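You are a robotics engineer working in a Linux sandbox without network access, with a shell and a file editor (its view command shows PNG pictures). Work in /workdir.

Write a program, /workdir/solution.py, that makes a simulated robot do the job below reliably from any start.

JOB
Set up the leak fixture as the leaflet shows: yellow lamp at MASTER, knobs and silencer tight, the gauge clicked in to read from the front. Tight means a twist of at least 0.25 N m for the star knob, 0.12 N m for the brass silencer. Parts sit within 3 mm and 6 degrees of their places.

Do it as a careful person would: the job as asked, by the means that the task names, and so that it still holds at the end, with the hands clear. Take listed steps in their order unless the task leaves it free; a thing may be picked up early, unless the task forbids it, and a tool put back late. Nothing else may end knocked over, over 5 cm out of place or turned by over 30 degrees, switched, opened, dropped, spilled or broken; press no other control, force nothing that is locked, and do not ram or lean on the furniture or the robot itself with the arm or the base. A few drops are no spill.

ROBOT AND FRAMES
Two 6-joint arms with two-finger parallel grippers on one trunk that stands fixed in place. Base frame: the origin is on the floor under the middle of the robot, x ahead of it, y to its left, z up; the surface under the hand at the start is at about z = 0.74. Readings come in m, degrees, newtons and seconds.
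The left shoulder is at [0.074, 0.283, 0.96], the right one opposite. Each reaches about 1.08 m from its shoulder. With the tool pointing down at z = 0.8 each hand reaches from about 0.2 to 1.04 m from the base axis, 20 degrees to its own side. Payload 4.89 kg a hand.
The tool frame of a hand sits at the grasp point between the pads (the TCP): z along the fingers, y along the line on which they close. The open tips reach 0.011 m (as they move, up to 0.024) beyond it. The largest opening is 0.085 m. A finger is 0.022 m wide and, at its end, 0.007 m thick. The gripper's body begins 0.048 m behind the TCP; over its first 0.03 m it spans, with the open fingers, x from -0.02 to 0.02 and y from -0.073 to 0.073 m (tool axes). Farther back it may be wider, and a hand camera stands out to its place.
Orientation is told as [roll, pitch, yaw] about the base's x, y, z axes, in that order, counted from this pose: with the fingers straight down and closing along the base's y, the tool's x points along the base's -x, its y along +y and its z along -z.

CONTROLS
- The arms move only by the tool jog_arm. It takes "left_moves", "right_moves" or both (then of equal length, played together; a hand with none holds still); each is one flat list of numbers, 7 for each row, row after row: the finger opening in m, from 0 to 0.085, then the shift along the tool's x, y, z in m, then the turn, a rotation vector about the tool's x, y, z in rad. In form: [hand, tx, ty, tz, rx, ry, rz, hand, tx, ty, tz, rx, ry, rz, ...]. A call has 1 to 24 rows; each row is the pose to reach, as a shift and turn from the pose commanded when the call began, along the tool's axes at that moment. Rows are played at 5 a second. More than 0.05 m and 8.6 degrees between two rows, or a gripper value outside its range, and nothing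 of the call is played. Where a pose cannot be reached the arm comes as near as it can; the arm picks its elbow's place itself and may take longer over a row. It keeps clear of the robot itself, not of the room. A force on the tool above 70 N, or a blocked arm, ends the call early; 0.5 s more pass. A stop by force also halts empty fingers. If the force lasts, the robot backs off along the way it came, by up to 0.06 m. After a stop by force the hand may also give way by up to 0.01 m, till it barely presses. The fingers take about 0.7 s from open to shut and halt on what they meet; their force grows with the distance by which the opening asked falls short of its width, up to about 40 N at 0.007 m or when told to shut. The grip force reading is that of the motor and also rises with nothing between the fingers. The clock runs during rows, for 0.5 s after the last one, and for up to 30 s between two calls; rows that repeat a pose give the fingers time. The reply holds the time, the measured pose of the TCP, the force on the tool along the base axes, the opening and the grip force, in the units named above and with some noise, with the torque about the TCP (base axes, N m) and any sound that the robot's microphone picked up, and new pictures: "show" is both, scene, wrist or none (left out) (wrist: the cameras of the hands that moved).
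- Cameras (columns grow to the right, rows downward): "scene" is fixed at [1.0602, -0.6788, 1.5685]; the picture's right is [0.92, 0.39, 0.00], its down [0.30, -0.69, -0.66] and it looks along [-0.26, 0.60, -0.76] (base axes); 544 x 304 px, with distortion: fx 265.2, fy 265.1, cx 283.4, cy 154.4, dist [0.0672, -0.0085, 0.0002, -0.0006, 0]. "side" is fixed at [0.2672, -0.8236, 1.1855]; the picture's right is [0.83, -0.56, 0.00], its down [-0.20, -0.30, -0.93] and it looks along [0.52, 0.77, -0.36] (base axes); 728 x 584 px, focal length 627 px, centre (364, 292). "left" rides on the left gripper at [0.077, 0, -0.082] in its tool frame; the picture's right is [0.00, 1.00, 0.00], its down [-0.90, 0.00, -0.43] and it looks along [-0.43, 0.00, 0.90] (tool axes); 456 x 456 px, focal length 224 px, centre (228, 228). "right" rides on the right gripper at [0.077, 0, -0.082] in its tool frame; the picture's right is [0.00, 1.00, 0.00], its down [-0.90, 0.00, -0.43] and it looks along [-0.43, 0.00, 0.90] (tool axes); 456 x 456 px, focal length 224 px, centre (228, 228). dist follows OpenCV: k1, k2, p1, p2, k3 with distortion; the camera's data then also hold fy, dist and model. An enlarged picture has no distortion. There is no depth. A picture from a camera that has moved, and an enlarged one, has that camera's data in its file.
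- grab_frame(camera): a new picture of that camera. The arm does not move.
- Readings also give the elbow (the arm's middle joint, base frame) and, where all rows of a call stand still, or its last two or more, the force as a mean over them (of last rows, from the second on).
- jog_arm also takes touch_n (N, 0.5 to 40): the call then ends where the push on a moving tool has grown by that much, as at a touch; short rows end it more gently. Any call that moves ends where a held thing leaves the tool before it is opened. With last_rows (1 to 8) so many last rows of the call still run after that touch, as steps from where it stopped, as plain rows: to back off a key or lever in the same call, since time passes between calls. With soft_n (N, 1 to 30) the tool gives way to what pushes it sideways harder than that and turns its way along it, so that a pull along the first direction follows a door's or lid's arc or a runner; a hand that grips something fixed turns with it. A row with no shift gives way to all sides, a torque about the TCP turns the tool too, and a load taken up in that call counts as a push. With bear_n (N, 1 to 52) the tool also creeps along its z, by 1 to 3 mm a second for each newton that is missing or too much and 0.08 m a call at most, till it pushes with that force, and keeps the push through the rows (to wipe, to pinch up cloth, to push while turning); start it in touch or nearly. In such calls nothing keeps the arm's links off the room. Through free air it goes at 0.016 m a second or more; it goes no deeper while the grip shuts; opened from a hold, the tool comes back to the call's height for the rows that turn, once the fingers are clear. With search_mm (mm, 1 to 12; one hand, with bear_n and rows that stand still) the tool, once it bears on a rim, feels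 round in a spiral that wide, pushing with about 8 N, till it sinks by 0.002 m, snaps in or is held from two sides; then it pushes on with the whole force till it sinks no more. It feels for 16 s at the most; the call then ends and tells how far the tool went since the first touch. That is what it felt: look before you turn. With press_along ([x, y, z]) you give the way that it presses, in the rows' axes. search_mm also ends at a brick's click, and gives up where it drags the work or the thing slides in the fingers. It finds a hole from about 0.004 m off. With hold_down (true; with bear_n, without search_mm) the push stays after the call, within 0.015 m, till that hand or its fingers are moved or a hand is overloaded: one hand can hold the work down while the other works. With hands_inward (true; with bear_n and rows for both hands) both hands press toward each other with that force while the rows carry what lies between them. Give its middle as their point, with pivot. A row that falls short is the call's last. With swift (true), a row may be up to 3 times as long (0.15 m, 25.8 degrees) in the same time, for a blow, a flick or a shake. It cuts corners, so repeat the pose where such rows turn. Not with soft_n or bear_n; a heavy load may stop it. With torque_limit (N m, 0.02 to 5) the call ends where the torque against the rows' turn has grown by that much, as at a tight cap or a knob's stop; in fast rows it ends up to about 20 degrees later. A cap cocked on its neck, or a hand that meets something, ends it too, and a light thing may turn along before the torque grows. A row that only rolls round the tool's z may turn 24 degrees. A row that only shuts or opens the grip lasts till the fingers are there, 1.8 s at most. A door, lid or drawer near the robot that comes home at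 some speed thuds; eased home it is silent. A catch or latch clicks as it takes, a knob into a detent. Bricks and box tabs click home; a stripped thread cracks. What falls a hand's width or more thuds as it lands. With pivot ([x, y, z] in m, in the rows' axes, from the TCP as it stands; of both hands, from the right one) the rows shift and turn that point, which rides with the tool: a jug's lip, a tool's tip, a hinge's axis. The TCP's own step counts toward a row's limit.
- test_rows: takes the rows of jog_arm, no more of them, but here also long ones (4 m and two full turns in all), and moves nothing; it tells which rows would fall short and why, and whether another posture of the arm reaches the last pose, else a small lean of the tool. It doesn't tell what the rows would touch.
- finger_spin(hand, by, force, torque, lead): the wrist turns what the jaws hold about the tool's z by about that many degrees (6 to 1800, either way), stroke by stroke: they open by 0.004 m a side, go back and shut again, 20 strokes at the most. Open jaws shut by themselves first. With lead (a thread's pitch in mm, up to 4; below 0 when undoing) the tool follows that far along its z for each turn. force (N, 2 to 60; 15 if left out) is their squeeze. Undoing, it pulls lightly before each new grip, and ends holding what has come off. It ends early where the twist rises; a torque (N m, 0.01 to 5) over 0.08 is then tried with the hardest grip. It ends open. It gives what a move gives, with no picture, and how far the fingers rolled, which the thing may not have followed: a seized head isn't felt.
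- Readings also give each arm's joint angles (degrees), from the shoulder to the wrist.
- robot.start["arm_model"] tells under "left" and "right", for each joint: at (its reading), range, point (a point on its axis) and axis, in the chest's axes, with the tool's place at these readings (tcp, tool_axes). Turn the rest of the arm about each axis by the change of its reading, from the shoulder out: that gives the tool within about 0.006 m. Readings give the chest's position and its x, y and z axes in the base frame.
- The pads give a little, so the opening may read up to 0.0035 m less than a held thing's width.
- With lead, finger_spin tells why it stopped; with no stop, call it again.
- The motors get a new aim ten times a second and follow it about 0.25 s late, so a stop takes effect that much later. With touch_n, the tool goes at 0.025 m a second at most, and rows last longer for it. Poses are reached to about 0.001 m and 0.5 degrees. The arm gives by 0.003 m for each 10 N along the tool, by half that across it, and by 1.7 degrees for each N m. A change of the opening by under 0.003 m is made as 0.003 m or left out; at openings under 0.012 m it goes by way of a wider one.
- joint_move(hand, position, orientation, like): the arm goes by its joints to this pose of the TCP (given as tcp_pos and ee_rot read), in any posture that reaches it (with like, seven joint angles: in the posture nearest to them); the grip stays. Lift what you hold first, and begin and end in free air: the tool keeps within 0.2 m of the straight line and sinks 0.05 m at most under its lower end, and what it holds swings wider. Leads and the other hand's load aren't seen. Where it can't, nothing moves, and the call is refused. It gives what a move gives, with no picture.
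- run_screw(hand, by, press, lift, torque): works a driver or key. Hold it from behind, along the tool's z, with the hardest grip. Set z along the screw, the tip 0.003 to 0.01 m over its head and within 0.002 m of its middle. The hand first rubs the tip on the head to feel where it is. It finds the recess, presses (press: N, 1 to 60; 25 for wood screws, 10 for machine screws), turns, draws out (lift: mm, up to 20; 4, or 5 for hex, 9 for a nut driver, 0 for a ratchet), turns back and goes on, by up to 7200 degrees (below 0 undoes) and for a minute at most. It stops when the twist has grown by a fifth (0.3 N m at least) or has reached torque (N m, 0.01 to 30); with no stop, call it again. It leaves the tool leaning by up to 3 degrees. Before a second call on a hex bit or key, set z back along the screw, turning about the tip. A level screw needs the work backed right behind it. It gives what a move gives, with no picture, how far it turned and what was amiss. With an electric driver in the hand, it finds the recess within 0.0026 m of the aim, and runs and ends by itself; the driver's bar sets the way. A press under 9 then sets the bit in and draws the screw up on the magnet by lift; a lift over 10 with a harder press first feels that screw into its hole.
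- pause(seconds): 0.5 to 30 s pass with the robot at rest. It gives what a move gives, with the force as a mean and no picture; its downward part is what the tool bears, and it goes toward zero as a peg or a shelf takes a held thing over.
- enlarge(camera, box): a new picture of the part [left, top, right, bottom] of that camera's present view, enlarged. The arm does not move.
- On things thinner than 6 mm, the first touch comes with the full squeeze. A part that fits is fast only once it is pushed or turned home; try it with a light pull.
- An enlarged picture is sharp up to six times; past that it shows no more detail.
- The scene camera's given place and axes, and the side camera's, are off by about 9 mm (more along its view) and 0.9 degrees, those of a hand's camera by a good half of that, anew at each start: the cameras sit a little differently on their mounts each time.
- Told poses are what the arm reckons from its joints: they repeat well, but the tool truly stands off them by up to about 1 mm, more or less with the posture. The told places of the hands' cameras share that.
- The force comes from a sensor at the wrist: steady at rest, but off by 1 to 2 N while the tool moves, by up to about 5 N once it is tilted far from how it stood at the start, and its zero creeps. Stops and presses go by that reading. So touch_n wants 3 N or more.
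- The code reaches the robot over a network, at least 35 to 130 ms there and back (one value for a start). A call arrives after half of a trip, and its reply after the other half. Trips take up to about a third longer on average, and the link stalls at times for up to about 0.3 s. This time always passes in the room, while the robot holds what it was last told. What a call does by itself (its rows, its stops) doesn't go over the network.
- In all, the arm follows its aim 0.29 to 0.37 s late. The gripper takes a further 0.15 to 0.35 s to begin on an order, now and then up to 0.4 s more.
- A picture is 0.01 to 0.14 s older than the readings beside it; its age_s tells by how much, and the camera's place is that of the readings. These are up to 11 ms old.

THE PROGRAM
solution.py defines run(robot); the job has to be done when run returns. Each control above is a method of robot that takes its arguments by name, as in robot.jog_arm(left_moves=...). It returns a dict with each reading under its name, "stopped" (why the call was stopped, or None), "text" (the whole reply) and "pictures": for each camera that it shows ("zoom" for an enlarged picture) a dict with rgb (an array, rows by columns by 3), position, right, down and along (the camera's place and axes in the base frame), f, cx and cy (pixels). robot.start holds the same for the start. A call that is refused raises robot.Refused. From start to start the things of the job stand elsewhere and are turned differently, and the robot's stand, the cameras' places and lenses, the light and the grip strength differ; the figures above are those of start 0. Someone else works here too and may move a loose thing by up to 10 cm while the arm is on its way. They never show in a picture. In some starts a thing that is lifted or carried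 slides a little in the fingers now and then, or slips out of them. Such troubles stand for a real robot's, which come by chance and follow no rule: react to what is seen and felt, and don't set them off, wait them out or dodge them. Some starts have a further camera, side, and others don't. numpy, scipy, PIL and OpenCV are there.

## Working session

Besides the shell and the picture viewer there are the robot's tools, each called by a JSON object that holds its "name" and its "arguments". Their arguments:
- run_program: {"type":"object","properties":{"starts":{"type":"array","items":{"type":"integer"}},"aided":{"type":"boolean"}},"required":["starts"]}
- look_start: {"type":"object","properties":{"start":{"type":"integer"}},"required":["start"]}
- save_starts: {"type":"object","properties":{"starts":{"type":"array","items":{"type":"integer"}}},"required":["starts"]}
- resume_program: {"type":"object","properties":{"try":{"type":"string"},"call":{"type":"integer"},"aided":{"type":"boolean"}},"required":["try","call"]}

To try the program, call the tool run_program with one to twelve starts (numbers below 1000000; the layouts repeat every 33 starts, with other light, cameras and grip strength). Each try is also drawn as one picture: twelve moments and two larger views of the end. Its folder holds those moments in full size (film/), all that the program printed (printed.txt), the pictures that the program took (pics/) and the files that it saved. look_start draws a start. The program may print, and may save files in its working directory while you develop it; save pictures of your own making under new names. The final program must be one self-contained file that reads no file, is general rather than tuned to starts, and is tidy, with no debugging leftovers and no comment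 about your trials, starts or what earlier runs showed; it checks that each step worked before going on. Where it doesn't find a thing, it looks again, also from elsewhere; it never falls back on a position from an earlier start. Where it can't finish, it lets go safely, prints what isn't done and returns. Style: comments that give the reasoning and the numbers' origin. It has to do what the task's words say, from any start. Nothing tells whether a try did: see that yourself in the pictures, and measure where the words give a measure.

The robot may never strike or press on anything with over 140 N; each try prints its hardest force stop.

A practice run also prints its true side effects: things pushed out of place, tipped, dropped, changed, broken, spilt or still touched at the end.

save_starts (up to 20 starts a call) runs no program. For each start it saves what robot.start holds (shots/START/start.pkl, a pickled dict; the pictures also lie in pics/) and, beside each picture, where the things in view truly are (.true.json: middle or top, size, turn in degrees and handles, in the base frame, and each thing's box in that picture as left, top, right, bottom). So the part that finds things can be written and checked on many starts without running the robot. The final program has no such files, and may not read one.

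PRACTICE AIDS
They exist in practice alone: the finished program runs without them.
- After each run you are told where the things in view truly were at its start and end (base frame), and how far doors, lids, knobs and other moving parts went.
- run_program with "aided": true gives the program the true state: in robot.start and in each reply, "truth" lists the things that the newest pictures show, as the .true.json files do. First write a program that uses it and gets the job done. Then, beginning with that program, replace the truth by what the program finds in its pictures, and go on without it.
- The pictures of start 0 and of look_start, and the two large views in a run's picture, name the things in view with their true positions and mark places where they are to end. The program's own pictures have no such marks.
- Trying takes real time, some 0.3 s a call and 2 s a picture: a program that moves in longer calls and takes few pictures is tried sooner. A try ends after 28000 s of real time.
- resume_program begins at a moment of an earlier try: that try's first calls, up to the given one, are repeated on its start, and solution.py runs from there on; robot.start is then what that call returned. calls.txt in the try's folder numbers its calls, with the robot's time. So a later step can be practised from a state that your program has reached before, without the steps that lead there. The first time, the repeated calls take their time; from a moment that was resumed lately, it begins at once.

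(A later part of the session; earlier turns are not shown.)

```bash
cd /workdir; cat dev/b_see.py dev/c_shapes.py
```

```text
# ---------------------------------------------------------------- seeing: shapes fitted to edges

# Mixes of red, green and blue in which a thing is brighter than what lies round it, with the power to
# which the values are raised first. Blur widens bright things, and 1.45 puts their edges back where they
# belong; a power near 0 compares colours by their ratios, so that shade and shadows drop out.
CHANNELS = {'light': (.33, .34, .33, 1.45), 'dark': (-.33, -.34, -.33, 1.45), 'metal': (1, -1, 0, 1.45),
            'brass': (1, 0, -1, 1.45), 'pale': (0, 0, 1, 1), 'grey': (1, 0, 0, 1), 'warm': (1, 0, -1, .2),
            'red': (1, -1, 0, .5), 'blue': (-.5, -.5, 1, .2), 'black': (.8, -1, 0, .1),
            'hollow': (-1, 0, 0, 1), 'green': (0, 1, 0, 1)}
BENCH_COLOUR = np.array([0.61, 1, 0.82])

# The bench map: square cells over all that the hands can reach.
CELL, MAP_CORNER, MAP_SIZE = 2 * MM, np.array([0.38, -0.72]), (430, 720)
WHOLE_MAP = np.s_[0:MAP_SIZE[0], 0:MAP_SIZE[1]]
MAP_X, MAP_Y = MAP_CORNER[:, None, None] + CELL * np.indices(MAP_SIZE)


def cell_place(row, column):
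    return MAP_CORNER + CELL * np.array([row, column])


def cells(points):
    index = np.rint((np.asarray(points)[..., :2] - MAP_CORNER) / CELL).astype(int)
    return tuple(np.clip(index[..., k], 0, MAP_SIZE[k] - 1) for k in (0, 1))


def disc(radius, z, x=0.0, y=0.0, corners=36):
    angle = np.arange(corners) * 2 * np.pi / corners
    return np.stack([x + radius * np.cos(angle), y + radius * np.sin(angle), z + 0 * angle], 1) * MM


def turned(*profile, **where):
    """A convex turned body from (radius, height) pairs in mm."""
    return np.concatenate([disc(radius, z, **where) for radius, z in profile])


def box(xs, ys, zs):
    return np.array([(x, y, z) for x in xs for y in ys for z in zs], float) * MM


def hand_blocks(opening):
    """The gripper as convex blocks in the tool frame, measured on side views of it."""
    half, tip = opening / 2 / MM, tip_depth(opening) / MM
    blocks = [box((-20, 20), (-42, 42), (-115, -72)), box((-15, 15), (-24, 24), (-72, -48)),
              box((-55, 40), (-38, 38), (-250, -92)), box((60, 101), (-22, 22), (-128, -90))]
    for side in (-1, 1):
        def block(width, ys, zs):
            return box((-width / 2, width / 2), [side * y for y in ys], zs)
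        blocks += [block(22, (half, half + 7), (tip - 38, tip)),
                   block(16, (half + 7, half + 14), (tip - 42, tip - 6)),
                   np.r_[block(28, (half, half + 18), [tip - 39]), block(36, (half, half + 33), [tip - 47]),
                         block(40, (8, 66 + half / 6), [-85])]]
    return blocks


class View:
    """One picture of a hand's camera, with the hand's state when it was taken."""

    def __init__(self, picture, arm):
        self.arm, self.hand, self.opening = arm, arm.pose, arm.width
        self.rgb = picture['rgb'].astype(np.float32)
        self.focal = np.array([picture['f'], picture.get('fy', picture['f'])])
        self.centre = np.array([picture['cx'], picture['cy']])
        self.told = shift(*picture['position'])
        axes = np.array([picture['right'], picture['down'], picture['along']]).T
        self.told[:3, :3] = Rotation.from_matrix(axes).as_matrix()
        self.zoom = picture['f'] / 224
        self.layers = {}

    def camera(self):
        return self.told @ self.arm.mount

    def pixels(self, points):
        """Where points given in the camera's frame appear."""
        xy = points[..., :2] / np.maximum(points[..., 2:], 0.005)
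        return self.centre + self.focal * xy

    def project(self, points):
        return self.pixels(apply(inv(self.camera()), points))

    def from_above(self, image, height, area):
        """The image redrawn on the cells of the bench map, as if all it shows lay at this height."""
        to_camera = inv(self.camera()) @ shift(*cell_place(area[0].start, area[1].start), height)
        lens = np.array([[self.focal[0], 0, self.centre[0] - 0.5], [0, self.focal[1], self.centre[1] - 0.5], [0, 0, 1]])
        warp = lens @ (to_camera[:3, [1, 0, 3]] * [CELL, CELL, 1])
        rows, columns = (np.arange(part.stop - part.start) for part in area)
        ahead = warp[2, 0] * columns + warp[2, 1] * rows[:, None] + warp[2, 2] > 0.02
        flat = cv2.warpPerspective(image, warp, ahead.shape[::-1], flags=cv2.INTER_LINEAR | cv2.WARP_INVERSE_MAP)
        return flat * ahead

    def colour(self, name):
        """Mask of the unhidden pixels of one colour; the green bench sets white balance and exposure."""
        if 'colours' not in self.layers:
            red, green, blue = self.rgb.transpose(2, 0, 1)
            bench = (green > 1.25 * red) & (green > 1.05 * blue) & (green > 40)
            gain = BENCH_COLOUR / (np.median(self.rgb[bench], 0) if bench.mean() > 0.02 else 125 * BENCH_COLOUR)
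            hue, depth, light = cv2.cvtColor(np.float32(self.rgb * gain), cv2.COLOR_RGB2HSV).transpose(2, 0, 1)
            bench = (abs(hue - 152) < 30) & (depth > 0.22) & (light > 0.2)
            self.layers['colours'] = {
                'any': light >= 0, 'bench': bench,
                'blue': (abs(hue - 220) < 25) & (depth > 0.45),
                'red': (abs(wrap(hue - 3)) < 22) & (depth > 0.35),
                'gold': (abs(hue - 46) < 19) & (depth > 0.42) & (light > 0.3),
                'pale': ~bench & (depth < 0.42) & (light > 0.95),
                'beige': (abs(hue - 52) < 25) & (abs(depth - 0.3) < 0.15) & (light > 0.6),
                'dark': ~bench & (depth < 0.4) & (light < 0.6),
                'black': ~bench & ((depth < 0.3) & (light < 0.95) | (light < 0.3))}
        return np.float32(self.layers['colours'][name]) * self.unhidden()

    def layer(self, channel):
        if channel not in self.layers:
            *mix, power = CHANNELS[channel]
            light = 128 / power * ((self.rgb + 8) / 128) ** power
            self.layers[channel] = cv2.GaussianBlur(light @ np.float32(mix), (0, 0), 0.7)
        return self.layers[channel]

    def unhidden(self):
        """Mask of the pixels that the hand itself does not cover."""
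        if 'hand' not in self.layers:
            mask = np.ones(self.rgb.shape[:2], np.uint8)
            for block in hand_blocks(self.opening)[:2] + hand_blocks(self.opening)[4:]:
                corners = np.clip(self.project(apply(self.hand, block)), -2e4, 2e4)
                cv2.fillConvexPoly(mask, cv2.convexHull(np.int32(corners)), 0)
            self.layers['hand'] = cv2.erode(mask, np.ones((2 * int(3 * self.zoom) + 1,) * 2, np.uint8))
        return self.layers['hand']

    def shows(self, pixels):
        return sample(self.unhidden(), pixels, cv2.INTER_NEAREST, cv2.BORDER_CONSTANT) > 0


def sample(image, pixels, how=cv2.INTER_LINEAR, border=cv2.BORDER_REPLICATE):
    """The image's values at these places (a pixel's middle lies at its index plus a half)."""
    shape = pixels.shape[:-1]
    grid = np.float32(np.clip(pixels, -3e4, 3e4) - 0.5).reshape(shape[0], -1, 2)
    return cv2.remap(image, grid, None, how, borderMode=border).reshape(shape + image.shape[2:])


def outline(view, pose, shape):
    """Points along the outline that a shape would show: (channel, points, outward normals).

    A shape is a list of (channel, convex pieces); the pieces of one entry make one patch of colour.
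    A flat piece faces up, or down if it lies below 0."""
    to_camera = inv(view.camera()) @ pose
    for channel, pieces in shape:
        hulls = []
        for piece in pieces:
            piece = piece[apply(to_camera, piece)[:, 2] > 0.03]
            if len(piece) < 3 or np.ptp(piece[:, 2]) == 0 and (inv(to_camera)[2, 3] < piece[0, 2]) != (piece[0, 2] < 0):
                continue  # not in front of the camera, or a flat face seen from behind
            pixels = view.pixels(apply(to_camera, piece))
            order = cv2.convexHull(np.float32(pixels), returnPoints=False)[:, 0]
            side = np.roll(pixels[order], -1, 0) - pixels[order]
            length = np.linalg.norm(side, axis=1) + 1e-9
            hulls.append((piece[order], pixels[order], side[:, ::-1] * [1, -1] / length[:, None], length))
        for corners, pixels, normals, length in hulls:
            if length.sum() > 20000:
                continue
            run = np.r_[0, np.cumsum(length)]
            at = np.interp(np.arange(0.5, run[-1], 1.5 * view.zoom ** 0.8 + 0.5), run, np.arange(len(run)))
            index, part = at.astype(int), (at % 1)[:, None]
            points = corners[index] * (1 - part) + np.roll(corners, -1, 0)[index] * part
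            seen = view.pixels(apply(to_camera, points))
            keep = view.shows(seen) if len(seen) else np.zeros(0, bool)
            for _, others, facing, _ in hulls:
                if others is not pixels:
                    keep &= ((seen @ facing.T) - (others * facing).sum(1)).max(1) > 0.5
            if keep.any():
                yield channel, points[keep], normals[index][keep]


def find_edges(layer, pixels, normals, reach):
    """Where along each normal the layer falls most steeply, and how steeply."""
    offsets = np.arange(-reach - 1, reach + 1.01, 0.5)
    lines = pixels[:, None] + offsets[:, None] * normals[:, None]
    beside = normals[:, None, ::-1] * [0.8, -0.8]
    profile = sum(sample(layer, lines + k * beside, cv2.INTER_CUBIC) for k in (-1, 0, 1)) / 3
    fall = profile[:, :-2] - profile[:, 2:]
    best = np.argmax(fall[:, 1:-1], 1) + 1
    before, peak, after = (fall[np.arange(len(best)), best + k] for k in (-1, 0, 1))
    fraction = np.clip((before - after) / 2 / np.minimum(before - 2 * peak + after, -1e-6), -1, 1)
    return offsets[best + 1] + fraction / 2, peak * (peak >= np.maximum(before, after))


def fit_edges(views, shape, place, spread, reach):
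    """Moves a shape till its outline lies on the pictures' edges.

    place(x) gives the shape's pose and sets whatever else the unknowns x stand for; spread is how far
    each unknown may be expected from 0, and reach how far off (m) the outline may lie at first. One more
    unknown takes up the fraction of a pixel by which glare widens an outline all round.
    Returns x and the share of the outline that was found on an edge."""
    spread = np.array([*spread, 0.5])
    scaled, share = np.zeros(len(spread)), 0.0
    for scale in (1, 0.7, 0.45, 0.25, 0.12, 0):
        pose, matches, expected = place((scaled * spread)[:-1]), [], 0
        for view in views:
            found = []
            depth = max(apply(inv(view.camera()), pose[:3, 3])[2], 0.05)
            span = np.clip(max(scale * reach, 0.8 * MM) * view.focal[0] / depth, 1.5, 45)
            for channel, points, normals in outline(view, pose, shape):
                pixels = view.project(apply(pose, points))
                offset, steepness = find_edges(view.layer(channel), pixels, normals, span)
                good = steepness > max(2.5, 0.25 * np.percentile(steepness, 80))
                found.append((points[good], (pixels + offset[:, None] * normals)[good], normals[good]))
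                expected += len(points)
            if found:
                matches.append((view, span / 5, *map(np.concatenate, zip(*found))))
        count = sum(len(match[2]) for match in matches)
        if count < 8:
            return (scaled * spread)[:-1], 0.0
        weight = np.sqrt(count / 15 / len(matches))  # neighbouring edge points err alike: a picture counts as 15

        def misses(scaled):
            *x, glare = scaled * spread
            pose = place(np.array(x))
            return np.concatenate([(((view.project(apply(pose, points)) - edges) * normals).sum(1) + glare) / tolerance
                                   for view, tolerance, points, edges, normals in matches] + [weight * scaled])

        solution = least_squares(misses, scaled, loss=soft_loss(len(scaled)), max_nfev=6)
        scaled = solution.x
        share = np.sum(np.abs(solution.fun[:-len(scaled)]) < 2.5) / expected
    place((scaled * spread)[:-1])
    return (scaled * spread)[:-1], share


def soft_loss(priors):
    """Cauchy loss on the edges, so that wrong matches hardly pull; plain squares on the priors."""
    def loss(z):
        rho = np.array([np.log1p(z), 1 / (1 + z), 0 * z])
        rho[0, -priors:], rho[1, -priors:] = z[-priors:], 1
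        return rho
    return loss


def fit_pose(views, shape, guess, spread, reach, pivot=np.eye(4)):
    """Fits a pose near the guess; spread is in mm and degrees about the guess's own axes (0: fixed)."""
    spread = np.array(spread) * np.repeat([MM, np.pi / 180], 3)
    free = spread > 0

    def place(x):
        vector = np.zeros(6)
        vector[free] = x
        return guess @ pivot @ twist(vector) @ inv(pivot)

    x, share = fit_edges(views, shape, place, spread[free], reach)
    return place(x), share



# ---------------------------------------------------------------- the kit (mm, measured in close-ups)

def ring_pieces(count=24):
    section = [(24.4, 0.8), (25.2, 0), (28.7, 0), (29.5, 0.8), (29.5, 4.2), (28.7, 5), (25.2, 5), (24.4, 4.2)]
    cuts = np.stack([disc(radius, z, corners=2 * count) for radius, z in section], 1)
    return [np.concatenate([cuts[(2 * k + j) % (2 * count)] for j in range(3)]) for k in range(count)]


# Each part's frame lies in the middle of its underside. The gauge's x points to the top of its dial.
LOBES = [turned((5.8, 10.5), (5.8, 21.4), (3.2, 24), x=x, y=y, corners=16) for x, y, _ in disc(14, 0, corners=6) / MM]
LAMP_BODY, LENS = turned((18.5, 0), (18.5, 23), (17.6, 24)), ('pale', [disc(13.8, 23.5)])
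BAR_BODY = box(range(-128, 129, 16), (-14, 14), (0, 14))
HEXAGON = apply(turn('z', 30), turned((11.6, 6), (11.6, 17.5), corners=6))
UNDER = -0.01  # the height of a flat face that looks down; it shows when a part has fallen over
SHAPES = {
    'nest': [('warm', [turned((29, 6), (29, 18)), turned((23.7, 18), (23.7, 28.5), (22.8, 29.5)), turned((14.6, 0), (14.6, 6))]),
             ('light', [disc(14.4, UNDER)])],
    'ring': [('red', ring_pieces())],
    'yellow lamp': [('warm', [LAMP_BODY]), LENS],
    'black lamp': [('black', [LAMP_BODY]), LENS],
    'bell': [('blue', [turned((29, 25), (29, 30))]), ('grey', [disc(8, 36), disc(29, UNDER)]), ('hollow', [disc(24.5, UNDER)])],
    'bar': [('black', [BAR_BODY]), ('dark', [disc(5, 14, x=-112), disc(5, 14, x=112)])],
    'knob': [('red', LOBES + [turned((16.3, 10.5), (16.3, 21.4), (13.7, 24))]), ('green', [disc(9, UNDER)])],
    'gauge': [('black', [turned((21, 22), (21, 41), (20.2, 42))]), ('light', [disc(18.9, 42), disc(3.5, UNDER)])],
    'silencer': [('warm', [turned((6, 0), (6, 6)), HEXAGON, turned((8.8, 17.5), (6, 37), (5, 38))])],
    'holder': [('light', [box((-60, 60), (-25, 25), (0, 20))])],
}

# The plate's frame lies in the middle of its top face, x to the back and y towards MASTER and GAUGE.
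PLATE_TOP = BENCH + 22 * MM
PLATE = [('metal', [box((-50, 50), (-215, 215), [0])]),
         ('dark', [turned((4, 0), (3.8, 0.8), x=x, y=y, corners=16) for x in (-38, 38) for y in (-203, 203)]),
         ('brass', [box((-47.5, -33.5), (17, 73), [0]), turned((9, 0), (9, 22), y=175)])]
PLATE_BODY = [box((-50, 50), (-215, 215), (-22, 0)), box((50, 64), (-214, -196), (-22, -4)),  # with the hose's nipple
              disc(9, 22, y=175), disc(11, 12, y=-175),                                       # coupler and port
              *[disc(radius, z, y=y) for radius, z in ((8, 53), (4, 74)) for y in (-112, 112)]]  # posts and studs

# The light strips on the open fingers' sides, in the tool frame, as far as they have dark all round them.
STRIPS = [('light', [box([11], (44 * side, 49.1 * side), (-26.7, 1)) for side in (-1, 1)])]

# width: between the pads; floor: lowest the finger tips may go, so that they clear what the part stands on or
# goes into; entry: how deep it goes onto or into its place; levels: where it may stand above the bench
# (on the seal rest, in the holder); corners: its symmetry, 0 for round.
Kind = namedtuple('Kind', 'width height floor entry levels corners colour')
KINDS = {
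    'nest': Kind(58, 29.5, 8, 6, [0], 0, 'beige'),
    'ring': Kind(5, 5, 0.6, 11.5, [12, 0], 0, 'red'),
    'yellow lamp': Kind(37, 26, 13, 11.5, [0], 0, 'gold'),
    'black lamp': Kind(37, 26, 13, 11.5, [0], 0, 'dark'),
    'bell': Kind(58, 36, 8, 21, [0], 0, 'blue'),
    'bar': Kind(28, 14, 1.5, 21, [0], 2, 'dark'),
    'knob': Kind(37, 24, 9, 6.5, [0], 6, 'red'),
    'gauge': Kind(42, 42, 21, 14, [6, 0], 0, 'dark'),
    'silencer': Kind(22, 38, 7.5, 5.5, [14, 0], 6, 'gold'),
}
FLAT = ('ring', 'bar')  # either face of these may be up

# The leaflet's steps: what goes where (y and z on the plate). Each height is that of the stack below it.
STEPS = [('nest', 45, -6), ('nest', -45, -6), ('ring', -45, 12), ('ring', 45, 12),
         ('yellow lamp', 45, 12), ('black lamp', -45, 12), ('bell', 45, 17), ('bell', -45, 17),
         ('bar', 0, 53), ('knob', 112, 67), ('knob', -112, 67), ('gauge', 175, 8), ('silencer', -175, 6)]

# Pitch, travel from the first bite to the seat, and the opening at which the fingers swing clear round the
# corners (mm); the twist that counts as tight (N m).
Thread = namedtuple('Thread', 'pitch travel clear tight')
THREADS = {'knob': Thread(1.25, 5.8, 53, 0.25), 'silencer': Thread(1.25, 3.6, 32, 0.12)}
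```

```bash
cd /workdir; cat dev/d_find.py
```

```text
# ---------------------------------------------------------------- finding things by their colours

def band(inner, outer):
    return lambda x, y: (np.hypot(x, y) >= inner) & (np.hypot(x, y) <= outer)


def frame(length, width, inner=None):
    """A rectangle, or only the rim that lies more than `inner` outside of it (10 mm wide)."""
    def inside(x, y, grow):
        return (abs(x) <= length / 2 + grow) & (abs(y) <= width / 2 + grow)
    return lambda x, y: inside(x, y, 0) if inner is None else inside(x, y, inner + 10) & ~inside(x, y, inner)


# What each thing looks like from above: (colour, height over the bench in mm, zone, share of the zone
# that has this colour). A share below 0 stands for the part of the zone that has any other colour.
LOOKS = {
    'plate': [('bench', 22, frame(96, 426), -0.95), ('pale', 22, frame(96, 426), 0.6),
              ('bench', 10, frame(100, 430, 10), 0.8), ('gold', 22, lambda x, y: frame(22, 56)(x + 40, y - 45), 0.3)],
    'holder': [('bench', 20, frame(116, 46), -0.95), ('pale', 20, frame(116, 46), 0.6),
               ('bench', 10, frame(120, 50, 5), 0.7)],
    'bar': [('black', 12, frame(250, 22), 0.9), ('black', 7, frame(256, 28, 5), -0.9)],
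    'bell': [('blue', 29, band(11, 26), 0.9), ('blue', 29, band(33, 39), -0.9)],
    'nest': [('pale', 22, band(0, 26), 0.9), ('pale', 18, band(35, 41), -0.85)],
    'ring': [('red', 14, band(25, 29.5), 0.7), ('red', 14, band(0, 18), -0.95)],
    'knob': [('red', 21, band(0, 15), 0.95), ('red', 21, band(25, 31), -0.9)],
    'yellow lamp': [('gold', 20, band(14, 19), 0.7), ('pale', 25, band(4, 11), 0.7), ('gold', 15, band(27, 33), -0.9)],
    'black lamp': [('black', 22, band(15, 19), 0.6), ('pale', 25, band(4, 11), 0.7), ('black', 15, band(27, 33), -0.8)],
    'gauge': [('pale', 45, band(0, 16), 0.8), ('black', 35, band(19, 25), 0.3), ('pale', 40, band(20, 24), -0.6)],
    'silencer': [('gold', 24, band(0, 8), 0.7), ('gold', 24, band(24, 30), -0.9)],
}
LIKELY = 0.6  # a thing in plain view scores about 1, the bare bench 0
YAWS = {'plate': range(-12, 13, 2), 'holder': range(0, 180, 10), 'bar': range(0, 180, 4)}


def likeness(views, name, area):
    """How well the thing's looks fit at each cell of the area (0 to about 1), and at which yaw."""
    layers = [[sum(view.from_above(view.colour(which), BENCH + height * MM, area) for view in views)
               for which in (colour, 'any')] for colour, height, _, _ in LOOKS[name]]
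    reach = {'plate': 120, 'bar': 74, 'holder': 42}.get(name, 21)
    x, y = np.mgrid[-reach:reach + 1, -reach:reach + 1] * CELL / MM
    scores, yaws = [], YAWS.get(name, [0])
    for yaw in yaws:
        cos, sin = np.cos(np.radians(yaw)), np.sin(np.radians(yaw))
        score = 1
        for (_, _, zone, share), (coloured, seen) in zip(LOOKS[name], layers):
            kernel = np.float32(zone(x * cos + y * sin, y * cos - x * sin))
            hits = (coloured if share > 0 else seen - coloured) / np.maximum(seen, 0.5)
            hits, seen = (cv2.filter2D(image, -1, kernel / kernel.sum(), borderType=cv2.BORDER_CONSTANT)
                          for image in (hits, np.minimum(seen, 1)))
            ratio = hits / np.maximum(seen, 0.7) / abs(share)
            score = score * np.minimum(ratio, 0.8 + 0.2 * ratio)
        scores.append(score)
    return np.max(scores, 0), np.array(yaws)[np.argmax(scores, 0)]


def area_round(point, radius):
    (top, bottom), (left, right) = cells([point[:2] - radius, point[:2] + radius])
    return np.s_[top:bottom + 1, left:right + 1]


def paint(image, points, value, grow=0.0):
    """Fills the cells under a convex body, and `grow` beyond it."""
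    corners = cv2.convexHull(np.int32((points[:, 1::-1] - MAP_CORNER[::-1]) / CELL * 8))
    cv2.fillConvexPoly(image, corners, value, shift=3)
    if grow:
        cv2.polylines(image, [corners], True, value, int(2 * grow / CELL), shift=3)


def widened(image, radius):
    size = 2 * int(round(radius / CELL)) + 1
    return cv2.dilate(image, cv2.getStructuringElement(cv2.MORPH_ELLIPSE, (size, size)))


class Thing:
    def __init__(self, name, pose):
        self.name, self.pose, self.loose = name, pose, True

    def pieces(self):
        return [apply(self.pose, piece) for _, pieces in SHAPES[self.name] for piece in pieces]

    def points(self):
        return np.concatenate(self.pieces())

    def middle(self):
        return apply(self.pose, [0, 0, KINDS[self.name].height * MM / 2 if self.name in KINDS else 0])

    def radius(self):
        return np.linalg.norm(self.points() - self.middle(), axis=1).max()

    def is_over(self, seat, height, lean):
        """Whether it is within 3 mm of the seat sideways, and within this height and lean of it."""
        x, y, z = self.middle() - Thing(self.name, seat).middle()
        turned = wrap(yaw_of(self.pose) - yaw_of(seat), 180) if self.name == 'bar' else 0
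        return np.hypot(x, y) < 3 * MM and abs(z) < height and lean_of(self.pose) < lean and abs(turned) < 3


class Bench:
    """Where everything is: the plate, the parts, and the heights of whatever else stands on the bench."""

    MARGINS = (2 * MM, 5 * MM, 9 * MM, 14 * MM)

    def __init__(self, views, plate):
        self.plate, self.things = [apply(plate, piece) for piece in PLATE_BODY], []
        # A column is solid up to the first level at which some camera sees the green bench through it.
        levels = np.array([2, 7, 13, 21, 31, 44, 60, 80, 105, 135, 170, 215, 270]) * MM
        self.clutter, solid = np.zeros(MAP_SIZE, np.float32), np.ones(MAP_SIZE, bool)
        greens = [cv2.erode(view.colour('bench'), np.ones((2, 2))) for view in views]
        for level, above in zip(levels, levels[1:]):
            for view, green in zip(views, greens):
                solid &= view.from_above(green, BENCH + level, WHOLE_MAP) < 0.9
            self.clutter[solid] = above
        top = np.zeros(MAP_SIZE, np.uint8)
        cv2.fillConvexPoly(top, cv2.convexHull(cv2.findNonZero(
            cv2.erode(np.uint8(self.clutter == 0), np.ones((15, 15))))), 1)
        self.clutter *= widened(top, 0.014)
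        self.explain(self.plate[0], 0)
        # The box, the bin and the leaflet are both tall and wide; no part is looked for on them.
        bulky = widened(1 - widened(np.uint8(self.clutter < 0.07), 0.04), 0.04)
        self.open = (1 - widened(1 - top, 0.03)) & (1 - bulky) & (np.hypot(MAP_X - 0.06, abs(MAP_Y) - 0.42) < 1.06)

    def explain(self, points, level):
        """Takes a known thing, with the strip of bench that it hides, out of the clutter."""
        cap = np.ones(MAP_SIZE, np.float32)
        paint(cap, points, level, 0.014)
        np.minimum(self.clutter, cap, out=self.clutter)

    def search(self, views, name, part=None, radius=0.12):
        """The likeliest place for one more thing of this name, or for a known part that has moved by up to the
        radius, and how likely it is."""
        free, area = self.open.copy(), WHOLE_MAP
        if part:
            x, y, _ = part.middle()
            free &= np.hypot(MAP_X - x, MAP_Y - y) < radius
            area = area_round(part.middle(), radius + part.radius() + 0.02)
        for piece in self.plate[:2]:
            paint(free, piece, 0, 4 * MM)
        for thing in self.things:
            if thing is not part and {thing.name, name} not in ({'holder', 'gauge'}, {'holder', 'silencer'}):
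                paint(free, thing.points(), 0, 0.015 if thing.name == name else 4 * MM)
        score, yaws = likeness(views, name, area)
        score *= free[area]
        row, column = np.unravel_index(score.argmax(), score.shape)
        level = KINDS[name].levels[0] * MM if name in KINDS else 0
        place = cell_place(row + area[0].start, column + area[1].start)
        return shift(*place, BENCH + level) @ turn('z', yaws[row, column]), score[row, column]

    def refresh(self, view, but=None):
        """Follows the loose things that are no longer where this picture should show them."""
        for thing in self.things:
            if thing.loose and thing.name in KINDS and thing is not but and view.shows(view.project(thing.points())).mean() > 0.7:
                there = self.search([view], thing.name, thing, 0.01)[1]
                pose, score = self.search([view], thing.name, thing) if there < 0.4 else (None, 0)
                if score > max(LIKELY, 2 * there):
                    note('moved', thing.name, thing.pose[:3, 3], pose[:3, 3], there, score)
                    thing.pose = pose

    def stray(self, view, part, near, radius, mistakes=()):
        """The middle of a patch of the part's colour that no other thing accounts for, the nearer the better.
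        It is given at the height of `near`; None if there is no such patch within the radius."""
        colour = KINDS[part.name].colour
        known = [apply(view.arm.plate, piece) for piece in PLATE[2][1] if colour == 'gold']
        known += [thing.points() for thing in self.things
                  if thing is not part and (KINDS[thing.name].colour if thing.name in KINDS else 'beige') == colour]
        mask = view.colour(colour)
        for points in known:
            if apply(inv(view.camera()), points)[:, 2].min() > 0.03:
                hull = cv2.convexHull(np.int32(view.project(points)))
                cv2.polylines(cv2.fillConvexPoly(mask, hull, 0), [hull], True, 0, 7)
        patches = view.from_above(cv2.erode(mask, np.ones((2, 2))), near[2], WHOLE_MAP) * self.open
        for place in mistakes:
            patches[area_round(place, 0.03)] = 0
        blur = 0.7 * part.radius() + 5 * MM
        area = cv2.GaussianBlur(np.float32(patches), (0, 0), blur / CELL) * 2 * np.pi * blur ** 2
        distance = np.hypot(MAP_X - near[0], MAP_Y - near[1])
        peaks = (area == widened(area, 0.006)) & (area > 1e-4) & (distance < radius)  # the silencer shows 4 cm2
        best = np.unravel_index(np.argmax(peaks * np.minimum(area, 5e-4) / (distance + 0.03)), MAP_SIZE)
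        return np.array([*cell_place(*best), near[2]]) if peaks.any() else None

    def put(self, thing, pose):
        """Enters a thing where it has been found. The clutter there was the thing itself, unless it came later."""
        thing.pose = pose
        points = apply(pose, disc(18, 0)) if thing.name == 'silencer' else thing.points()  # it may be lying
        if thing not in self.things or np.mean(self.clutter[cells(thing.points())] > 0) > 0.7:
            self.explain(points, pose[2, 3] - BENCH if thing.name == 'ring' else 0)
        if thing not in self.things:
            self.things.append(thing)
        return thing

    def heights(self, *without):
        """Height maps of all but these parts, widened by each of the margins."""
        things = [thing for thing in self.things if thing not in without]
        tops = [(piece, piece[:, 2].max(), 0) for piece in sum((thing.pieces() for thing in things), self.plate)]
        for nest in (thing for thing in things if thing.name == 'nest' and not thing.loose):
            mouth = apply(nest.pose, disc(19.5, 30))  # of the lamp's pocket
            tops.append((mouth, mouth[0, 2], 12 * MM))
        heights = np.full(MAP_SIZE, BENCH, np.float32)
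        for piece, top, depth in sorted(tops, key=lambda entry: entry[1]):
            paint(heights, piece, top - depth)
        return [widened(np.maximum(heights, self.clutter + BENCH), margin) for margin in self.MARGINS]

    def free_spot(self, part):
        """The roomiest place within easy reach of both hands."""
        taken = np.uint8(self.heights(part)[0] > BENCH + 3 * MM)
        if part.name == 'bar':
            taken = cv2.dilate(taken, np.ones((1, int(0.23 / CELL))))
        room = cv2.distanceTransform(1 - taken, cv2.DIST_L2, 5) * CELL
        score = np.minimum(room, 0.1) - 0.15 * np.hypot(MAP_X - 0.66, MAP_Y)
        score[(MAP_X < 0.52) | (np.hypot(MAP_X - 0.06, abs(MAP_Y) + 0.42) > 0.87)] = -1
        return shift(*cell_place(*np.unravel_index(score.argmax(), MAP_SIZE)), BENCH)


# ---------------------------------------------------------------- measuring by outlines

def fit_plate_and_mount(arm, views, guess):
    """Sets how the arm's camera truly sits and where the plate is. Returns the share of its outline found.

    Errors of the mount turn with the hand while the plate stays, so views from all round tell the two apart.
    The fingers then fix the camera's place exactly, and it is left only to turn about them."""
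    bare = copy(views[-1])
    bare.layers = {'hand': np.ones(bare.rgb.shape[:2], np.uint8)}
    # The mounts are off by about 5 mm and half a degree. The plate's height is freed once the camera's place is known.
    for leeway, height, reach in ((0.005, 1e-6, 0.02), (1e-6, 0.001, 0.004)):
        mount = arm.mount
        pivot = shift(*apply(inv(CAMERA @ mount), np.concatenate(STRIPS[0][1]).mean(0)))

        def plate(x):
            arm.mount = mount @ pivot @ twist(x[4:]) @ inv(pivot)
            return guess @ twist([*x[:3], 0, 0, x[3]])

        def fingers(x):
            arm.mount = mount @ shift(*x)
            return bare.hand

        x, share = fit_edges(views, PLATE, plate, [0.01, 0.01, height, 0.02] + [leeway] * 3 + [0.01] * 3, reach)
        guess = arm.plate = plate(x)
        mount = arm.mount
        fit_edges([bare], STRIPS, fingers, [0.002] * 3, 0.0025)
        for view in views:
            view.layers.pop('hand', None)
    return share


# The share of its outline that a true fit finds: of any thing, of a fallen part that is let take any pose,
# and of a part that stands free on the bench.
SURE, PLAIN, CLEAR = 0.45, 0.5, 0.68


def lying(place, yaw, kind):
    """The pose of a part that lies on its side with its middle over the place."""
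    return shift(*place[:2], BENCH + kind.width * MM / 2) @ turn('z', yaw) @ turn('y', 90) @ shift(z=-kind.height * MM / 2)


def best_fit(view, name, guesses, spread, reach=0.006):
    """Fits from each guess, and the best of them once more."""
    pose, _ = max((fit_pose([view], SHAPES[name], guess, spread, reach) for guess in guesses), key=lambda fit: fit[1])
    return fit_pose([view], SHAPES[name], pose, spread, reach / 2)


def spun(pose, kind):
    """A six-cornered outline is only found from a guess that is turned nearly right."""
    return [pose @ turn('z', yaw) for yaw in ((0, 20, 40) if kind.corners == 6 else [0])]


def standing_pose(view, part):
    """How a part stands on the bench near where it is thought to be, and the share of its outline found."""
    kind, (x, y, _) = KINDS[part.name], part.middle()
    yaw = yaw_of(part.pose) if part.name == 'bar' else 0
    guesses = [pose for level in kind.levels for pose in spun(shift(x, y, BENCH + level * MM) @ turn('z', yaw), kind)]
    pose, share = best_fit(view, part.name, guesses, (5, 5, 0, 0, 0, 10 * bool(kind.corners)))
    return (with_dial(view, pose) if part.name == 'gauge' else pose), share


def fallen_pose(views, name, spots):
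    """How a part lies, in whatever way and on whatever it has fallen, and the share of its outline found.
    The spots lie on each view's ray to the middle of its colour."""
    kind = KINDS[name]
    rays = [unit(spot - view.camera()[:3, 3]) for view, spot in zip(views, spots)]
    across = [np.eye(3) - np.outer(ray, ray) for ray in rays]
    meeting = np.linalg.solve(sum(across), sum(part @ spot for part, spot in zip(across, spots)))
    shape = SHAPES[name]
    middle = shift(z=np.mean([limit(np.concatenate(shape[0][1])[:, 2]) for limit in (np.min, np.max)]))
    if name == 'bar':  # flat, with one end propped up, leaning, or on its narrow side
        attitudes = [turn('z', yaw) @ turn(*tilt) for yaw in range(0, 180, 6)
                     for tilt in (('y', 0), ('y', 12), ('y', -12), ('x', 45), ('x', -45), ('x', 90))]
    else:
        leans = [(0, 0), (0, 180), *product(range(0, 360, 45), (25, 60) if name == 'ring' else (40, 90, 140))]
        attitudes = [turn('z', yaw) @ turn('y', lean) @ turn('z', spin) for yaw, lean in leans
                     for spin in ((0, 30) if kind.corners else [0]) if lean < 180 or name != 'ring']

    def fit(guess, reach):
        return fit_pose(views, shape, guess, (5, 5, 5, 3 if name == 'bar' else 15, 15, 15 * bool(kind.corners)), reach, middle)

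    def lowest(pose):
        return min(Thing(name, pose).points()[:, 2].min(), apply(pose, kind.height * MM * UP)[2])

    def rated(pose):
        """Each picture is allowed a millimetre of error of its own. Of two fits that both lie on edges,
        the one that explains more of them is the true one."""
        share = np.mean([fit_pose([view], shape, pose, (1, 1, 1, 0, 0, 0), 0.002)[1] for view in views])
        points = sum(len(points) for view in views for _, points, _ in outline(view, pose, shape))
        return (share - 0.4) * points if lowest(pose) > BENCH - 5 * MM else -np.inf, share, pose

    # What is seen of a part is its near side, so its middle may lie well behind where the rays meet.
    fits = [fit(shift(*meeting + depth * unit(sum(rays))) @ attitude @ inv(middle), 0.009)
            for attitude in attitudes for depth in (0, 0.016)]
    fits.sort(key=lambda fit: -fit[1] if lowest(fit[0]) > BENCH - 0.02 else 0)
    poses = [fit(pose, 0.005)[0] for pose, _ in fits[:5]]
    if name not in FLAT:  # an outline hardly tells one end from the other
        poses += [fit(pose @ middle @ turn('x', 180) @ inv(middle), 0.005)[0] for pose in poses]
    _, share, pose = max(map(rated, poses), key=lambda rating: rating[0])
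    if lean_of(pose) < 5:
        pose = shift(*(pose @ middle)[:3, 3]) @ turn('z', yaw_of(pose)) @ inv(middle)
    for level in (PLATE_TOP, *(BENCH + level * MM for level in kind.levels)):  # a surer height than the pictures give
        if abs(level - max(lowest(pose), BENCH)) < 3 * MM:
            pose = shift(*sum(rays) * (level - lowest(pose)) / sum(rays)[2]) @ pose
    return (with_dial(views[-1], pose) if name == 'gauge' else pose), share


def slid_on_bench(view, part):
    """The part's pose measured anew, if it has only been shifted and turned a little about the upright.
    Its distance from the camera is let go by a millimetre or two for the fit, but not taken over."""
    middle, ray = shift(*part.middle()), unit(part.middle() - view.camera()[:3, 3])

    def place(x):
        return shift(*ray * x[3]) @ middle @ twist([x[0], x[1], 0, 0, 0, x[2]]) @ inv(middle) @ part.pose

    turns = KINDS[part.name].corners or lean_of(part.pose) > 30
    x, share = fit_edges([view], SHAPES[part.name], place, [0.002, 0.002, 0.03 if turns else 1e-6, 0.001], 0.004)
    return place([*x[:3], 0]), share


def aloft(name):
    """A part's shape as seen off the bench: there it casts no close shadow, and the bar's holes show what is behind."""
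    return [('dark' if channel == 'black' else channel, pieces) for channel, pieces in SHAPES[name] if channel != 'dark']


def held_pose(view, part):
    """How a held part truly sits. Flat pads only let it move in their own plane; but as they shut, a part with
    corners may turn, and the ring may roll on its wall."""
    hand, part_in_hand = view.hand, inv(view.hand) @ part.pose

    def place(x):
        return hand @ twist([*x[:5], 0]) @ part_in_hand @ twist([0, 0, 0, 0, 0, x[5]])

    sideways, roll = (0.003, 0.1) if part.name == 'ring' else (0.0007, 1e-5)
    spin = 0.2 if KINDS[part.name].corners == 6 else 1e-5
    x, share = fit_edges([view], aloft(part.name), place, [0.003, sideways, 0.003, roll, 0.04, spin], 0.007)
    return place([*x[:5], 0]), share


def apparent_shift(view, part, pose):
    """How far (m) the part would be seen to move if it went to this pose. A picture tells little along its rays."""
    points = part.points()
    before, after = view.project(points), view.project(apply(pose @ inv(part.pose), points))
    depth = apply(inv(view.camera()), points)[:, 2]
    return np.max(np.linalg.norm(after - before, axis=1) * depth / view.focal[0] * view.shows(before))


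def with_dial(view, pose):
    """The gauge's pose turned to its dial. The red needle rests on 0, 135 degrees to the left of the top."""
    rays = np.stack([disc(radius, 42, corners=360) for radius in np.arange(7, 15, 0.5)])
    redness = sample(view.layer('red'), view.project(apply(pose, rays))).mean(0)
    return pose @ turn('z', np.argmax(sum(np.roll(redness, k) for k in range(-2, 3))) - 135)
```

```bash
cd /workdir; cat dev/e_plan.py; cat dev/z_dev.py
```

```text
# ---------------------------------------------------------------- choosing grips

GAP = 10 * MM  # how much wider than the part the fingers open
SPINS = np.arange(0, 360, 6)
SPUN = np.stack([turn('z', spin) for spin in SPINS])

Hold = namedtuple('Hold', 'pose width cost')  # the hand's pose in the part's frame
Leg = namedtuple('Leg', 'cost arm grip width stop')


def hold_at(point, tilt, aside, width, cost, frame=np.eye(4)):
    """The finger tips' edge goes through the point, `aside` from the middle of the pads (all in mm)."""
    pose = frame @ hand_pose(np.array(point) * MM, 0, tilt) @ shift(x=-aside * MM, z=-tip_depth(width * MM))
    return Hold(pose, width * MM, cost)


def holds(name, upright=True):
    """The ways to hold a part; each may also be spun about the part's axis."""
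    kind, found = KINDS[name], []
    # A tilted hand reaches farther. Its pads (22 mm wide) are set off towards their low corner, where they
    # cover more of the part. The soft ring goes oval between the pads, so that corner pinches its wall.
    tilts = {'ring': (30, -30, 40, -40), 'bar': (0, 15, -15, 25, -25, -35, -45)}
    places = {'ring': [(0, 27.3), (0, -27.3)], 'bar': [(x, 0) for x in (0, 30, -30, 60, -60)]}
    for tilt in tilts.get(name, (0, 10, -10, 20, -20, 30, -30, -40)):
        aside = np.clip(0.3 * tilt, *((-8, 8) if name == 'ring' else (-6, 6)))
        for x, y in places.get(name, [(0, 0)]):
            z = kind.floor + (11 - abs(aside)) * abs(np.sin(np.radians(tilt)))
            found.append(hold_at((x, y, z), tilt, aside, kind.width, abs(tilt) / 15 + abs(x) / 20))
    if not upright and name not in FLAT:
        # Gripped half way between its end and its side, a part can be given a quarter turn with the hand
        # staying above the bench: from its head onto its side, and from its side onto its foot.
        found += [hold_at((0, 0, kind.floor + 3.5), tilt, 0, kind.width, 3) for tilt in (37, 45, -45, -53)]
        found += [hold_at((0, 0, kind.height - below), tilt, 0, kind.width, cost)
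                  for tilt in (135, 143, -135, -127) for below, cost in ((8.5, 3), (10.5, 5))]
        found += [hold_at((5 * np.sign(tilt), 0, kind.floor + 5), tilt, 0, kind.width, 3) for tilt in (70, 90, 110, -70, -90, -110)]
        if name == 'silencer':  # end to end, to get it away from a wall
            across = shift(z=kind.height * MM / 2) @ turn('x', 90)
            found += [hold_at((0, 0, -7 + abs(tilt) / 8), tilt, aside, kind.height, 3 + abs(tilt) / 20 + abs(aside) / 8, across)
                      for tilt in (0, 20, -20) for aside in (0, 7, -7)]
    return found


@cache
def hand_points(*openings):
    """Points all over the gripper at these openings. All but the fingers count 3 mm longer, to keep clear."""
    points = []
    for opening in openings:
        for number, block in enumerate(hand_blocks(opening)):
            block = block + [0, 0, 0 if number in (4, 5, 7, 8) else 3 * MM]
            for a, b in combinations(block, 2):
                points.append(np.linspace(a, b, int(np.linalg.norm(b - a) / 0.009) + 2))
    points = np.concatenate(points)
    size = np.where(points[:, 2:] > -0.03, 0.002, 0.009)
    return points[np.unique(np.rint(points / size) + 1000 * (size > 0.002), axis=0, return_index=True)[1]]


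def hand_costs(arm, frame, hold, maps, lift=0.04):
    """For each spin, how awkward the hold is on a part at this frame: infinite where it can't be done."""
    poses = frame @ SPUN @ hold.pose
    stretch, roll = arm.posture(raised(poses, lift))
    # The hand comes straight down, so only fingers round a thin wall may close along a sloping line.
    slope, steepest = np.abs(poses[:, 2, 1]), 0.68 if hold.width < GAP else 0.2
    costs = hold.cost + np.abs(roll) / 180 + 3 * slope + np.maximum(stretch - 0.785, 0) / 0.015
    usable = ((stretch < arm.STRETCH) & (np.abs(roll) < arm.ROLL - 4) & (poses[:, 1, 3] * arm.sign > -0.25)
              & (poses[:, 2, 2] < -0.55) & (slope < steepest))
    costs[~usable] = np.inf
    points = hand_points(hold.width, hold.width + GAP) @ poses[usable, :3, :3].transpose(0, 2, 1) + poses[usable, None, :3, 3]
    under = cells(points)
    for heights, cost in zip(maps, (np.inf, 4, 1.5, 0.7)):
        costs[usable] += np.where((heights[under] > points[..., 2]).any(1), cost, 0)
    return costs


def sweep(costs, degrees):
    """The worst cost met in a clockwise turn by so many degrees from each spin."""
    return np.max([np.roll(costs, k) for k in range(degrees // 6 + 1)], 0)


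def seat_costs(arm, name, place, hold, maps):
    """As hand_costs, for the part going into its place on the plate."""
    entry = KINDS[name].entry * MM
    if name in THREADS:  # it is turned on by 60 degrees before the hand lets go
        return sweep(hand_costs(arm, raised(arm.plate @ place, entry), hold, maps, 0.02), 60)
    if name == 'ring':  # the inner finger stops on the collar
        return hand_costs(arm, raised(arm.plate @ place, entry), hold, maps, 0.015)
    return hand_costs(arm, arm.plate @ place, hold, maps, entry + 0.008)


def turn_costs(name, final):
    """What it costs to set a part down turned by each spin against the frame of its place."""
    if name == 'bar':
        return np.where(SPINS % 180 == 0, 0, np.inf)
    return np.abs(wrap(SPINS)) / 20 + 3 * (SPINS > 0) if name == 'gauge' and final else np.zeros(len(SPINS))


def plan(bench, part, place, arms):
    """The first leg of the easiest way to the place: straight there (stop is None), or by way of a stop on
    the bench, where the other hand takes over or a fallen part is gripped anew."""
    maps, spot, upright = bench.heights(part), bench.free_spot(part), lean_of(part.pose) < 30
    stops = [None, spot @ turn('z', 90)]
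    if not upright and part.name not in FLAT:
        stops += [lying(spot[:3, 3], yaw, KINDS[part.name]) for yaw in range(0, 360, 90)]
    ways = [(arm, hold) for arm in arms for hold in holds(part.name, upright)]
    tables = [np.array([seat_costs(arm, part.name, place, hold, maps) if frame is None else
                        hand_costs(arm, frame, hold, maps) for arm, hold in ways]) for frame in stops + [part.pose]]
    index = np.arange(len(SPINS))
    legs = [Leg(0, None, None, None, None)]
    for table in tables[1:]:
        options = []
        for stop, there, rest in zip(stops, tables, legs):
            total = (table + turn_costs(part.name, False))[:, :, None] + there[:, None, :]
            total += turn_costs(part.name, stop is None)[index - index[:, None]]
            way, spin, _ = np.unravel_index(total.argmin(), total.shape)
            arm, hold = ways[way]
            options.append(Leg(total.min() + 6 + rest.cost, arm, SPUN[spin] @ hold.pose, hold.width, stop))
        legs.append(min(options, key=lambda leg: leg.cost))
    return legs[-1]


def plan_dragging(bench, part, arms):
    """How the shut finger tips can draw a part towards the open bench: the arm, its pose on top of the part,
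    how much deeper the tips may go without meeting anything else, and the way."""
    maps, points, middle = bench.heights(part), part.points(), part.middle()
    # From behind the plate the way out leads round its left end, since the hose leaves at the right.
    behind = middle[0] > arms[0].plate[0, 3] + 0.05 and middle[1] < arms[0].plate[1, 3] + 0.23 + part.radius()
    outward = np.array([-0.5, 1, 0] if behind else [-1, 0, 0])

    def hindrance(way):
        return sum(np.mean(heights[cells(points + way * t)] > points[:, 2] + 2 * MM)
                   for heights in maps for t in (0.25, 0.5, 0.75, 1)) - 3 * way @ outward

    ways = [way for length in ((40, 80) if behind else [40]) for way in disc(length, 0, corners=24)]
    if part.name == 'bar' and abs(part.pose[2, 2]) < 0.9:  # drawn across its length, it topples from its narrow side
        ways = [way for way in ways if abs(unit(way) @ part.pose[:3, 0]) < 0.25]
    tips = [(arm, hold_at((0, 0, 0), tilt, 9 * np.sign(tilt), 0, abs(tilt) / 15)) for arm in arms for tilt in range(-40, 41, 10)]
    for way, past in product(sorted(ways, key=hindrance)[:4], (0.02, 0.012, 0.006, 0.002)):
        top = shift(*(middle + 3 * MM * unit(way))[:2], points[:, 2].max() - 2 * MM)
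        path = [shift(*way * t - past * UP) @ top for t in (0, 0.5, 1)]
        costs = np.array([sum(hand_costs(arm, frame, tip, maps) for frame in path) for arm, tip in tips])
        if costs.min() < np.inf:
            best, spin = np.unravel_index(costs.argmin(), costs.shape)
            return tips[best][0], top @ SPUN[spin] @ tips[best][1].pose, past, way
    raise Trouble('there is no room to grip it')


def detour(arm, start, goal, taken):
    """How far the middle of a way should bulge out (x, y) to keep over bare bench, where a part that slips
    lands soft and flat."""
    bulges = np.array(list(product(np.arange(-5, 6) * 0.04, repeat=2)))
    t = np.linspace(0, 1, 60)[:, None]
    ways = start[:2] + (goal[:2] - start[:2]) * t + 4 * t * (1 - t) * bulges[:, None]
    far = np.linalg.norm(ways - arm.base[:2], axis=-1)
    beyond = (far > max(0.85, far[0, 0], far[0, -1])) | (ways[..., 0] < 0.5) | (abs(ways[..., 1] - 0.2 * arm.sign) > 0.42)
    costs = (1 + 4 * taken[cells(ways)] + 20 * beyond)[:, 1:] * np.linalg.norm(np.diff(ways, axis=1), axis=-1)
    return bulges[costs.sum(1).argmin()]


def route(arm, goal, points, heights, low):
    """Rows that take the hand (and these points, in its frame) up, across and down to the goal, 15 mm clear of
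    everything. A low route keeps close over the bench."""
    start = arm.pose
    bulge = detour(arm, start[:3, 3], goal[:3, 3], widened(np.uint8(heights > BENCH + 3 * MM), 0.02)) if low else np.zeros(2)
    level = (min if low else max)(start[2, 3], goal[2, 3])
    first, last = (raised(pose, level - pose[2, 3]) for pose in (start, goal))
    way = np.linalg.norm(last[:3, 3] - first[:3, 3])
    poses = [first] + arm.line(first, last, 0.03 * (way + MM) / (way + MM + 4 * np.linalg.norm(bulge)))
    poses = [shift(*4 * t * (1 - t) * bulge) @ pose for t, pose in zip(np.linspace(0, 1, len(poses)), poses)]
    swept = [apply(arm.within_reach(pose), points) for pose in poses]
    lacks = np.array([max(0, (heights[cells(there)] + 0.015 - there[:, 2]).max()) for there in swept])
    lacks[[0, -1]] = np.maximum(lacks[[0, -1]], [start[2, 3] - level, goal[2, 3] - level])
    # The arm lags and cuts corners, so each height is kept for a row on either side, and left by 25 mm a row.
    rows_apart = abs(np.arange(len(poses)) - np.arange(len(poses))[:, None])
    lifts = (lacks - 0.025 * np.maximum(rows_apart - 1, 0)).max(1)
    poses = [raised(pose, lift) for pose, lift in zip(poses, lifts)]
    return arm.line(start, poses[0], 0.03) + poses + poses[-1:] + arm.line(poses[-1], goal, 0.03)


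def plan_turning(bench, part, place, arms):
    """The arm, hold, first spin and length of the longest stroke with which a seated part can be turned."""
    maps, options = bench.heights(part), []
    for arm in arms:
        for hold in holds(part.name):
            costs = hand_costs(arm, arm.plate @ place, hold, maps)
            for degrees in range(12, 169, 12):
                worst = sweep(costs, degrees)
                options.append((worst.min() + 900 / degrees, arm, hold, SPINS[worst.argmin()], degrees))
    cost, *best = min(options, key=lambda option: option[0])
    if cost == np.inf:
        raise Trouble('there is no room to turn it')
    return best


import pickle, sys
CLOCK = [0]; TRUTH = [None]; CALLS = [0]
NAMES = {'nest': 'nylon nest', 'ring': 'seal ring', 'yellow lamp': 'master marker lamp', 'black lamp': 'marker lamp', 'bell': 'test bell',
         'bar': 'clamp bar', 'knob': 'star knob', 'gauge': 'pressure gauge', 'silencer': 'brass silencer'}
def log(arm):
    r = arm.reply
    CLOCK[0] = r['t']
    if r.get('stopped') or r.get('heard'):
        print(f"   [{r['t']}] {arm.side} p={np.round(arm.pose[:3,3]*1000,1)} w={arm.width*1000:.1f} gf={r[arm.side+'_grip_force']} F={arm.force} M={arm.moment} stop={(r['stopped'] or '')[:90]} heard={r.get('heard')}")
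def note(*a):
    if a[0] in ('fingers',) or a[0] == 'holds' and abs(a[1] - a[2]) < 2.2: return
    def f(x):
        if isinstance(x, np.ndarray): return np.array2string(x, precision=4 if a[0] in ('found', 'inspect', 'plate', 'moved', 'hunt') and abs(x).max() < 1.3 else 1, suppress_small=True)
        if isinstance(x, (float, np.floating)): return f'{x:.2f}'
        return str(x)[:60]
    extra = ''
    if a[0] in ('inspect', 'hover', 'in hand', 'check') and TRUTH[0]:
        part = sys._getframe(1).f_locals.get('seated') or sys._getframe(1).f_locals['part']; m = part.middle()
        L = sys._getframe(1).f_locals; v = L.get('view')
        c = [t for t in TRUTH[0] if t['name'] == NAMES[part.name]]
        if c:
            t = min(c, key=lambda t: np.linalg.norm(t['centre'] - m))
            extra = f"| truth-believed {np.round((t['centre'] - m) * 1000, 1)} yaw {t['yaw']} tilt {t['tilt']}"
            if v is not None:
                d = {k: x for k, x in vars(v).items() if k not in ('arm', 'layers')}; d['rgb'] = np.uint8(d['rgb'])
                pickle.dump(dict(what=a[0], name=part.name, view=d, side=v.arm.side, pose=part.pose, truth=t, t=CLOCK[0]), open('fit%04d.pkl' % CALLS[0], 'wb'))
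    if a[0] == 'examine':
        L = sys._getframe(1).f_locals; m = Thing(a[1], L['pose']).middle()
        c = [t for t in TRUTH[0] or [] if t['name'] == NAMES[a[1]]]
        t = min(c, key=lambda t: np.linalg.norm(t['centre'] - m)) if c else None
        if t: extra = f"| truth-believed {np.round((t['centre'] - m) * 1000, 1)} yaw {t['yaw']} tilt {t['tilt']}"
        ds = [{k: (np.uint8(x) if k == 'rgb' else x) for k, x in vars(v).items() if k not in ('arm', 'layers')} for v in L['views']]
        pickle.dump(dict(name=a[1], views=ds, side=L['arm'].side, mount=L['arm'].mount, spots=L['spots'], pose=L['pose'], truth=t), open('exam%04d.pkl' % CALLS[0], 'wb'))
    print(f'[{CLOCK[0]}]', *map(f, a), extra)
class Counted:
    def __init__(s, robot): s.r = robot; s.start = robot.start; s.Refused = robot.Refused
    def __getattr__(s, n):
        def call(**k):
            CALLS[0] += 1
            r = getattr(s.r, n)(**k)
            if n in ('enlarge', 'grab_frame'): TRUTH[0] = r.get('truth')
            return r
        return call
_run, _fit = run, Job.fit
def fit(self, name, place):
    if not hasattr(self, 'n'): self.n = 0
    pickle.dump(dict(n=self.n, calls=CALLS[0], arms=[(a.mount, a.plate, a.grip) for a in self.arms], things=[(t.name, t.pose, t.loose) for t in self.bench.things],
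                     bench={k: v for k, v in vars(self.bench).items() if k != 'things'}), open(f'state{self.n}.pkl', 'wb'))
    print('STATE', self.n, 'call', CALLS[0]); self.n += 1
    return _fit(self, name, place)
Job.fit = fit
RESUME = None
def restore(self):
    S = pickle.load(open('/workdir/runs/%s/state%d.pkl' % RESUME, 'rb'))
    self.n, CALLS[0] = S['n'], S['calls']
    for a, x in zip(self.arms, S['arms']): a.mount, a.plate, a.grip = x
    self.bench = Bench.__new__(Bench); vars(self.bench).update(S['bench']); self.bench.things = []
    for n, p, l in S['things']: self.bench.things.append(Thing(n, p)); self.bench.things[-1].loose = l
def run(robot):
    if RESUME: Job.survey = restore; del STEPS[:RESUME[1]]
    _run(Counted(robot))
```

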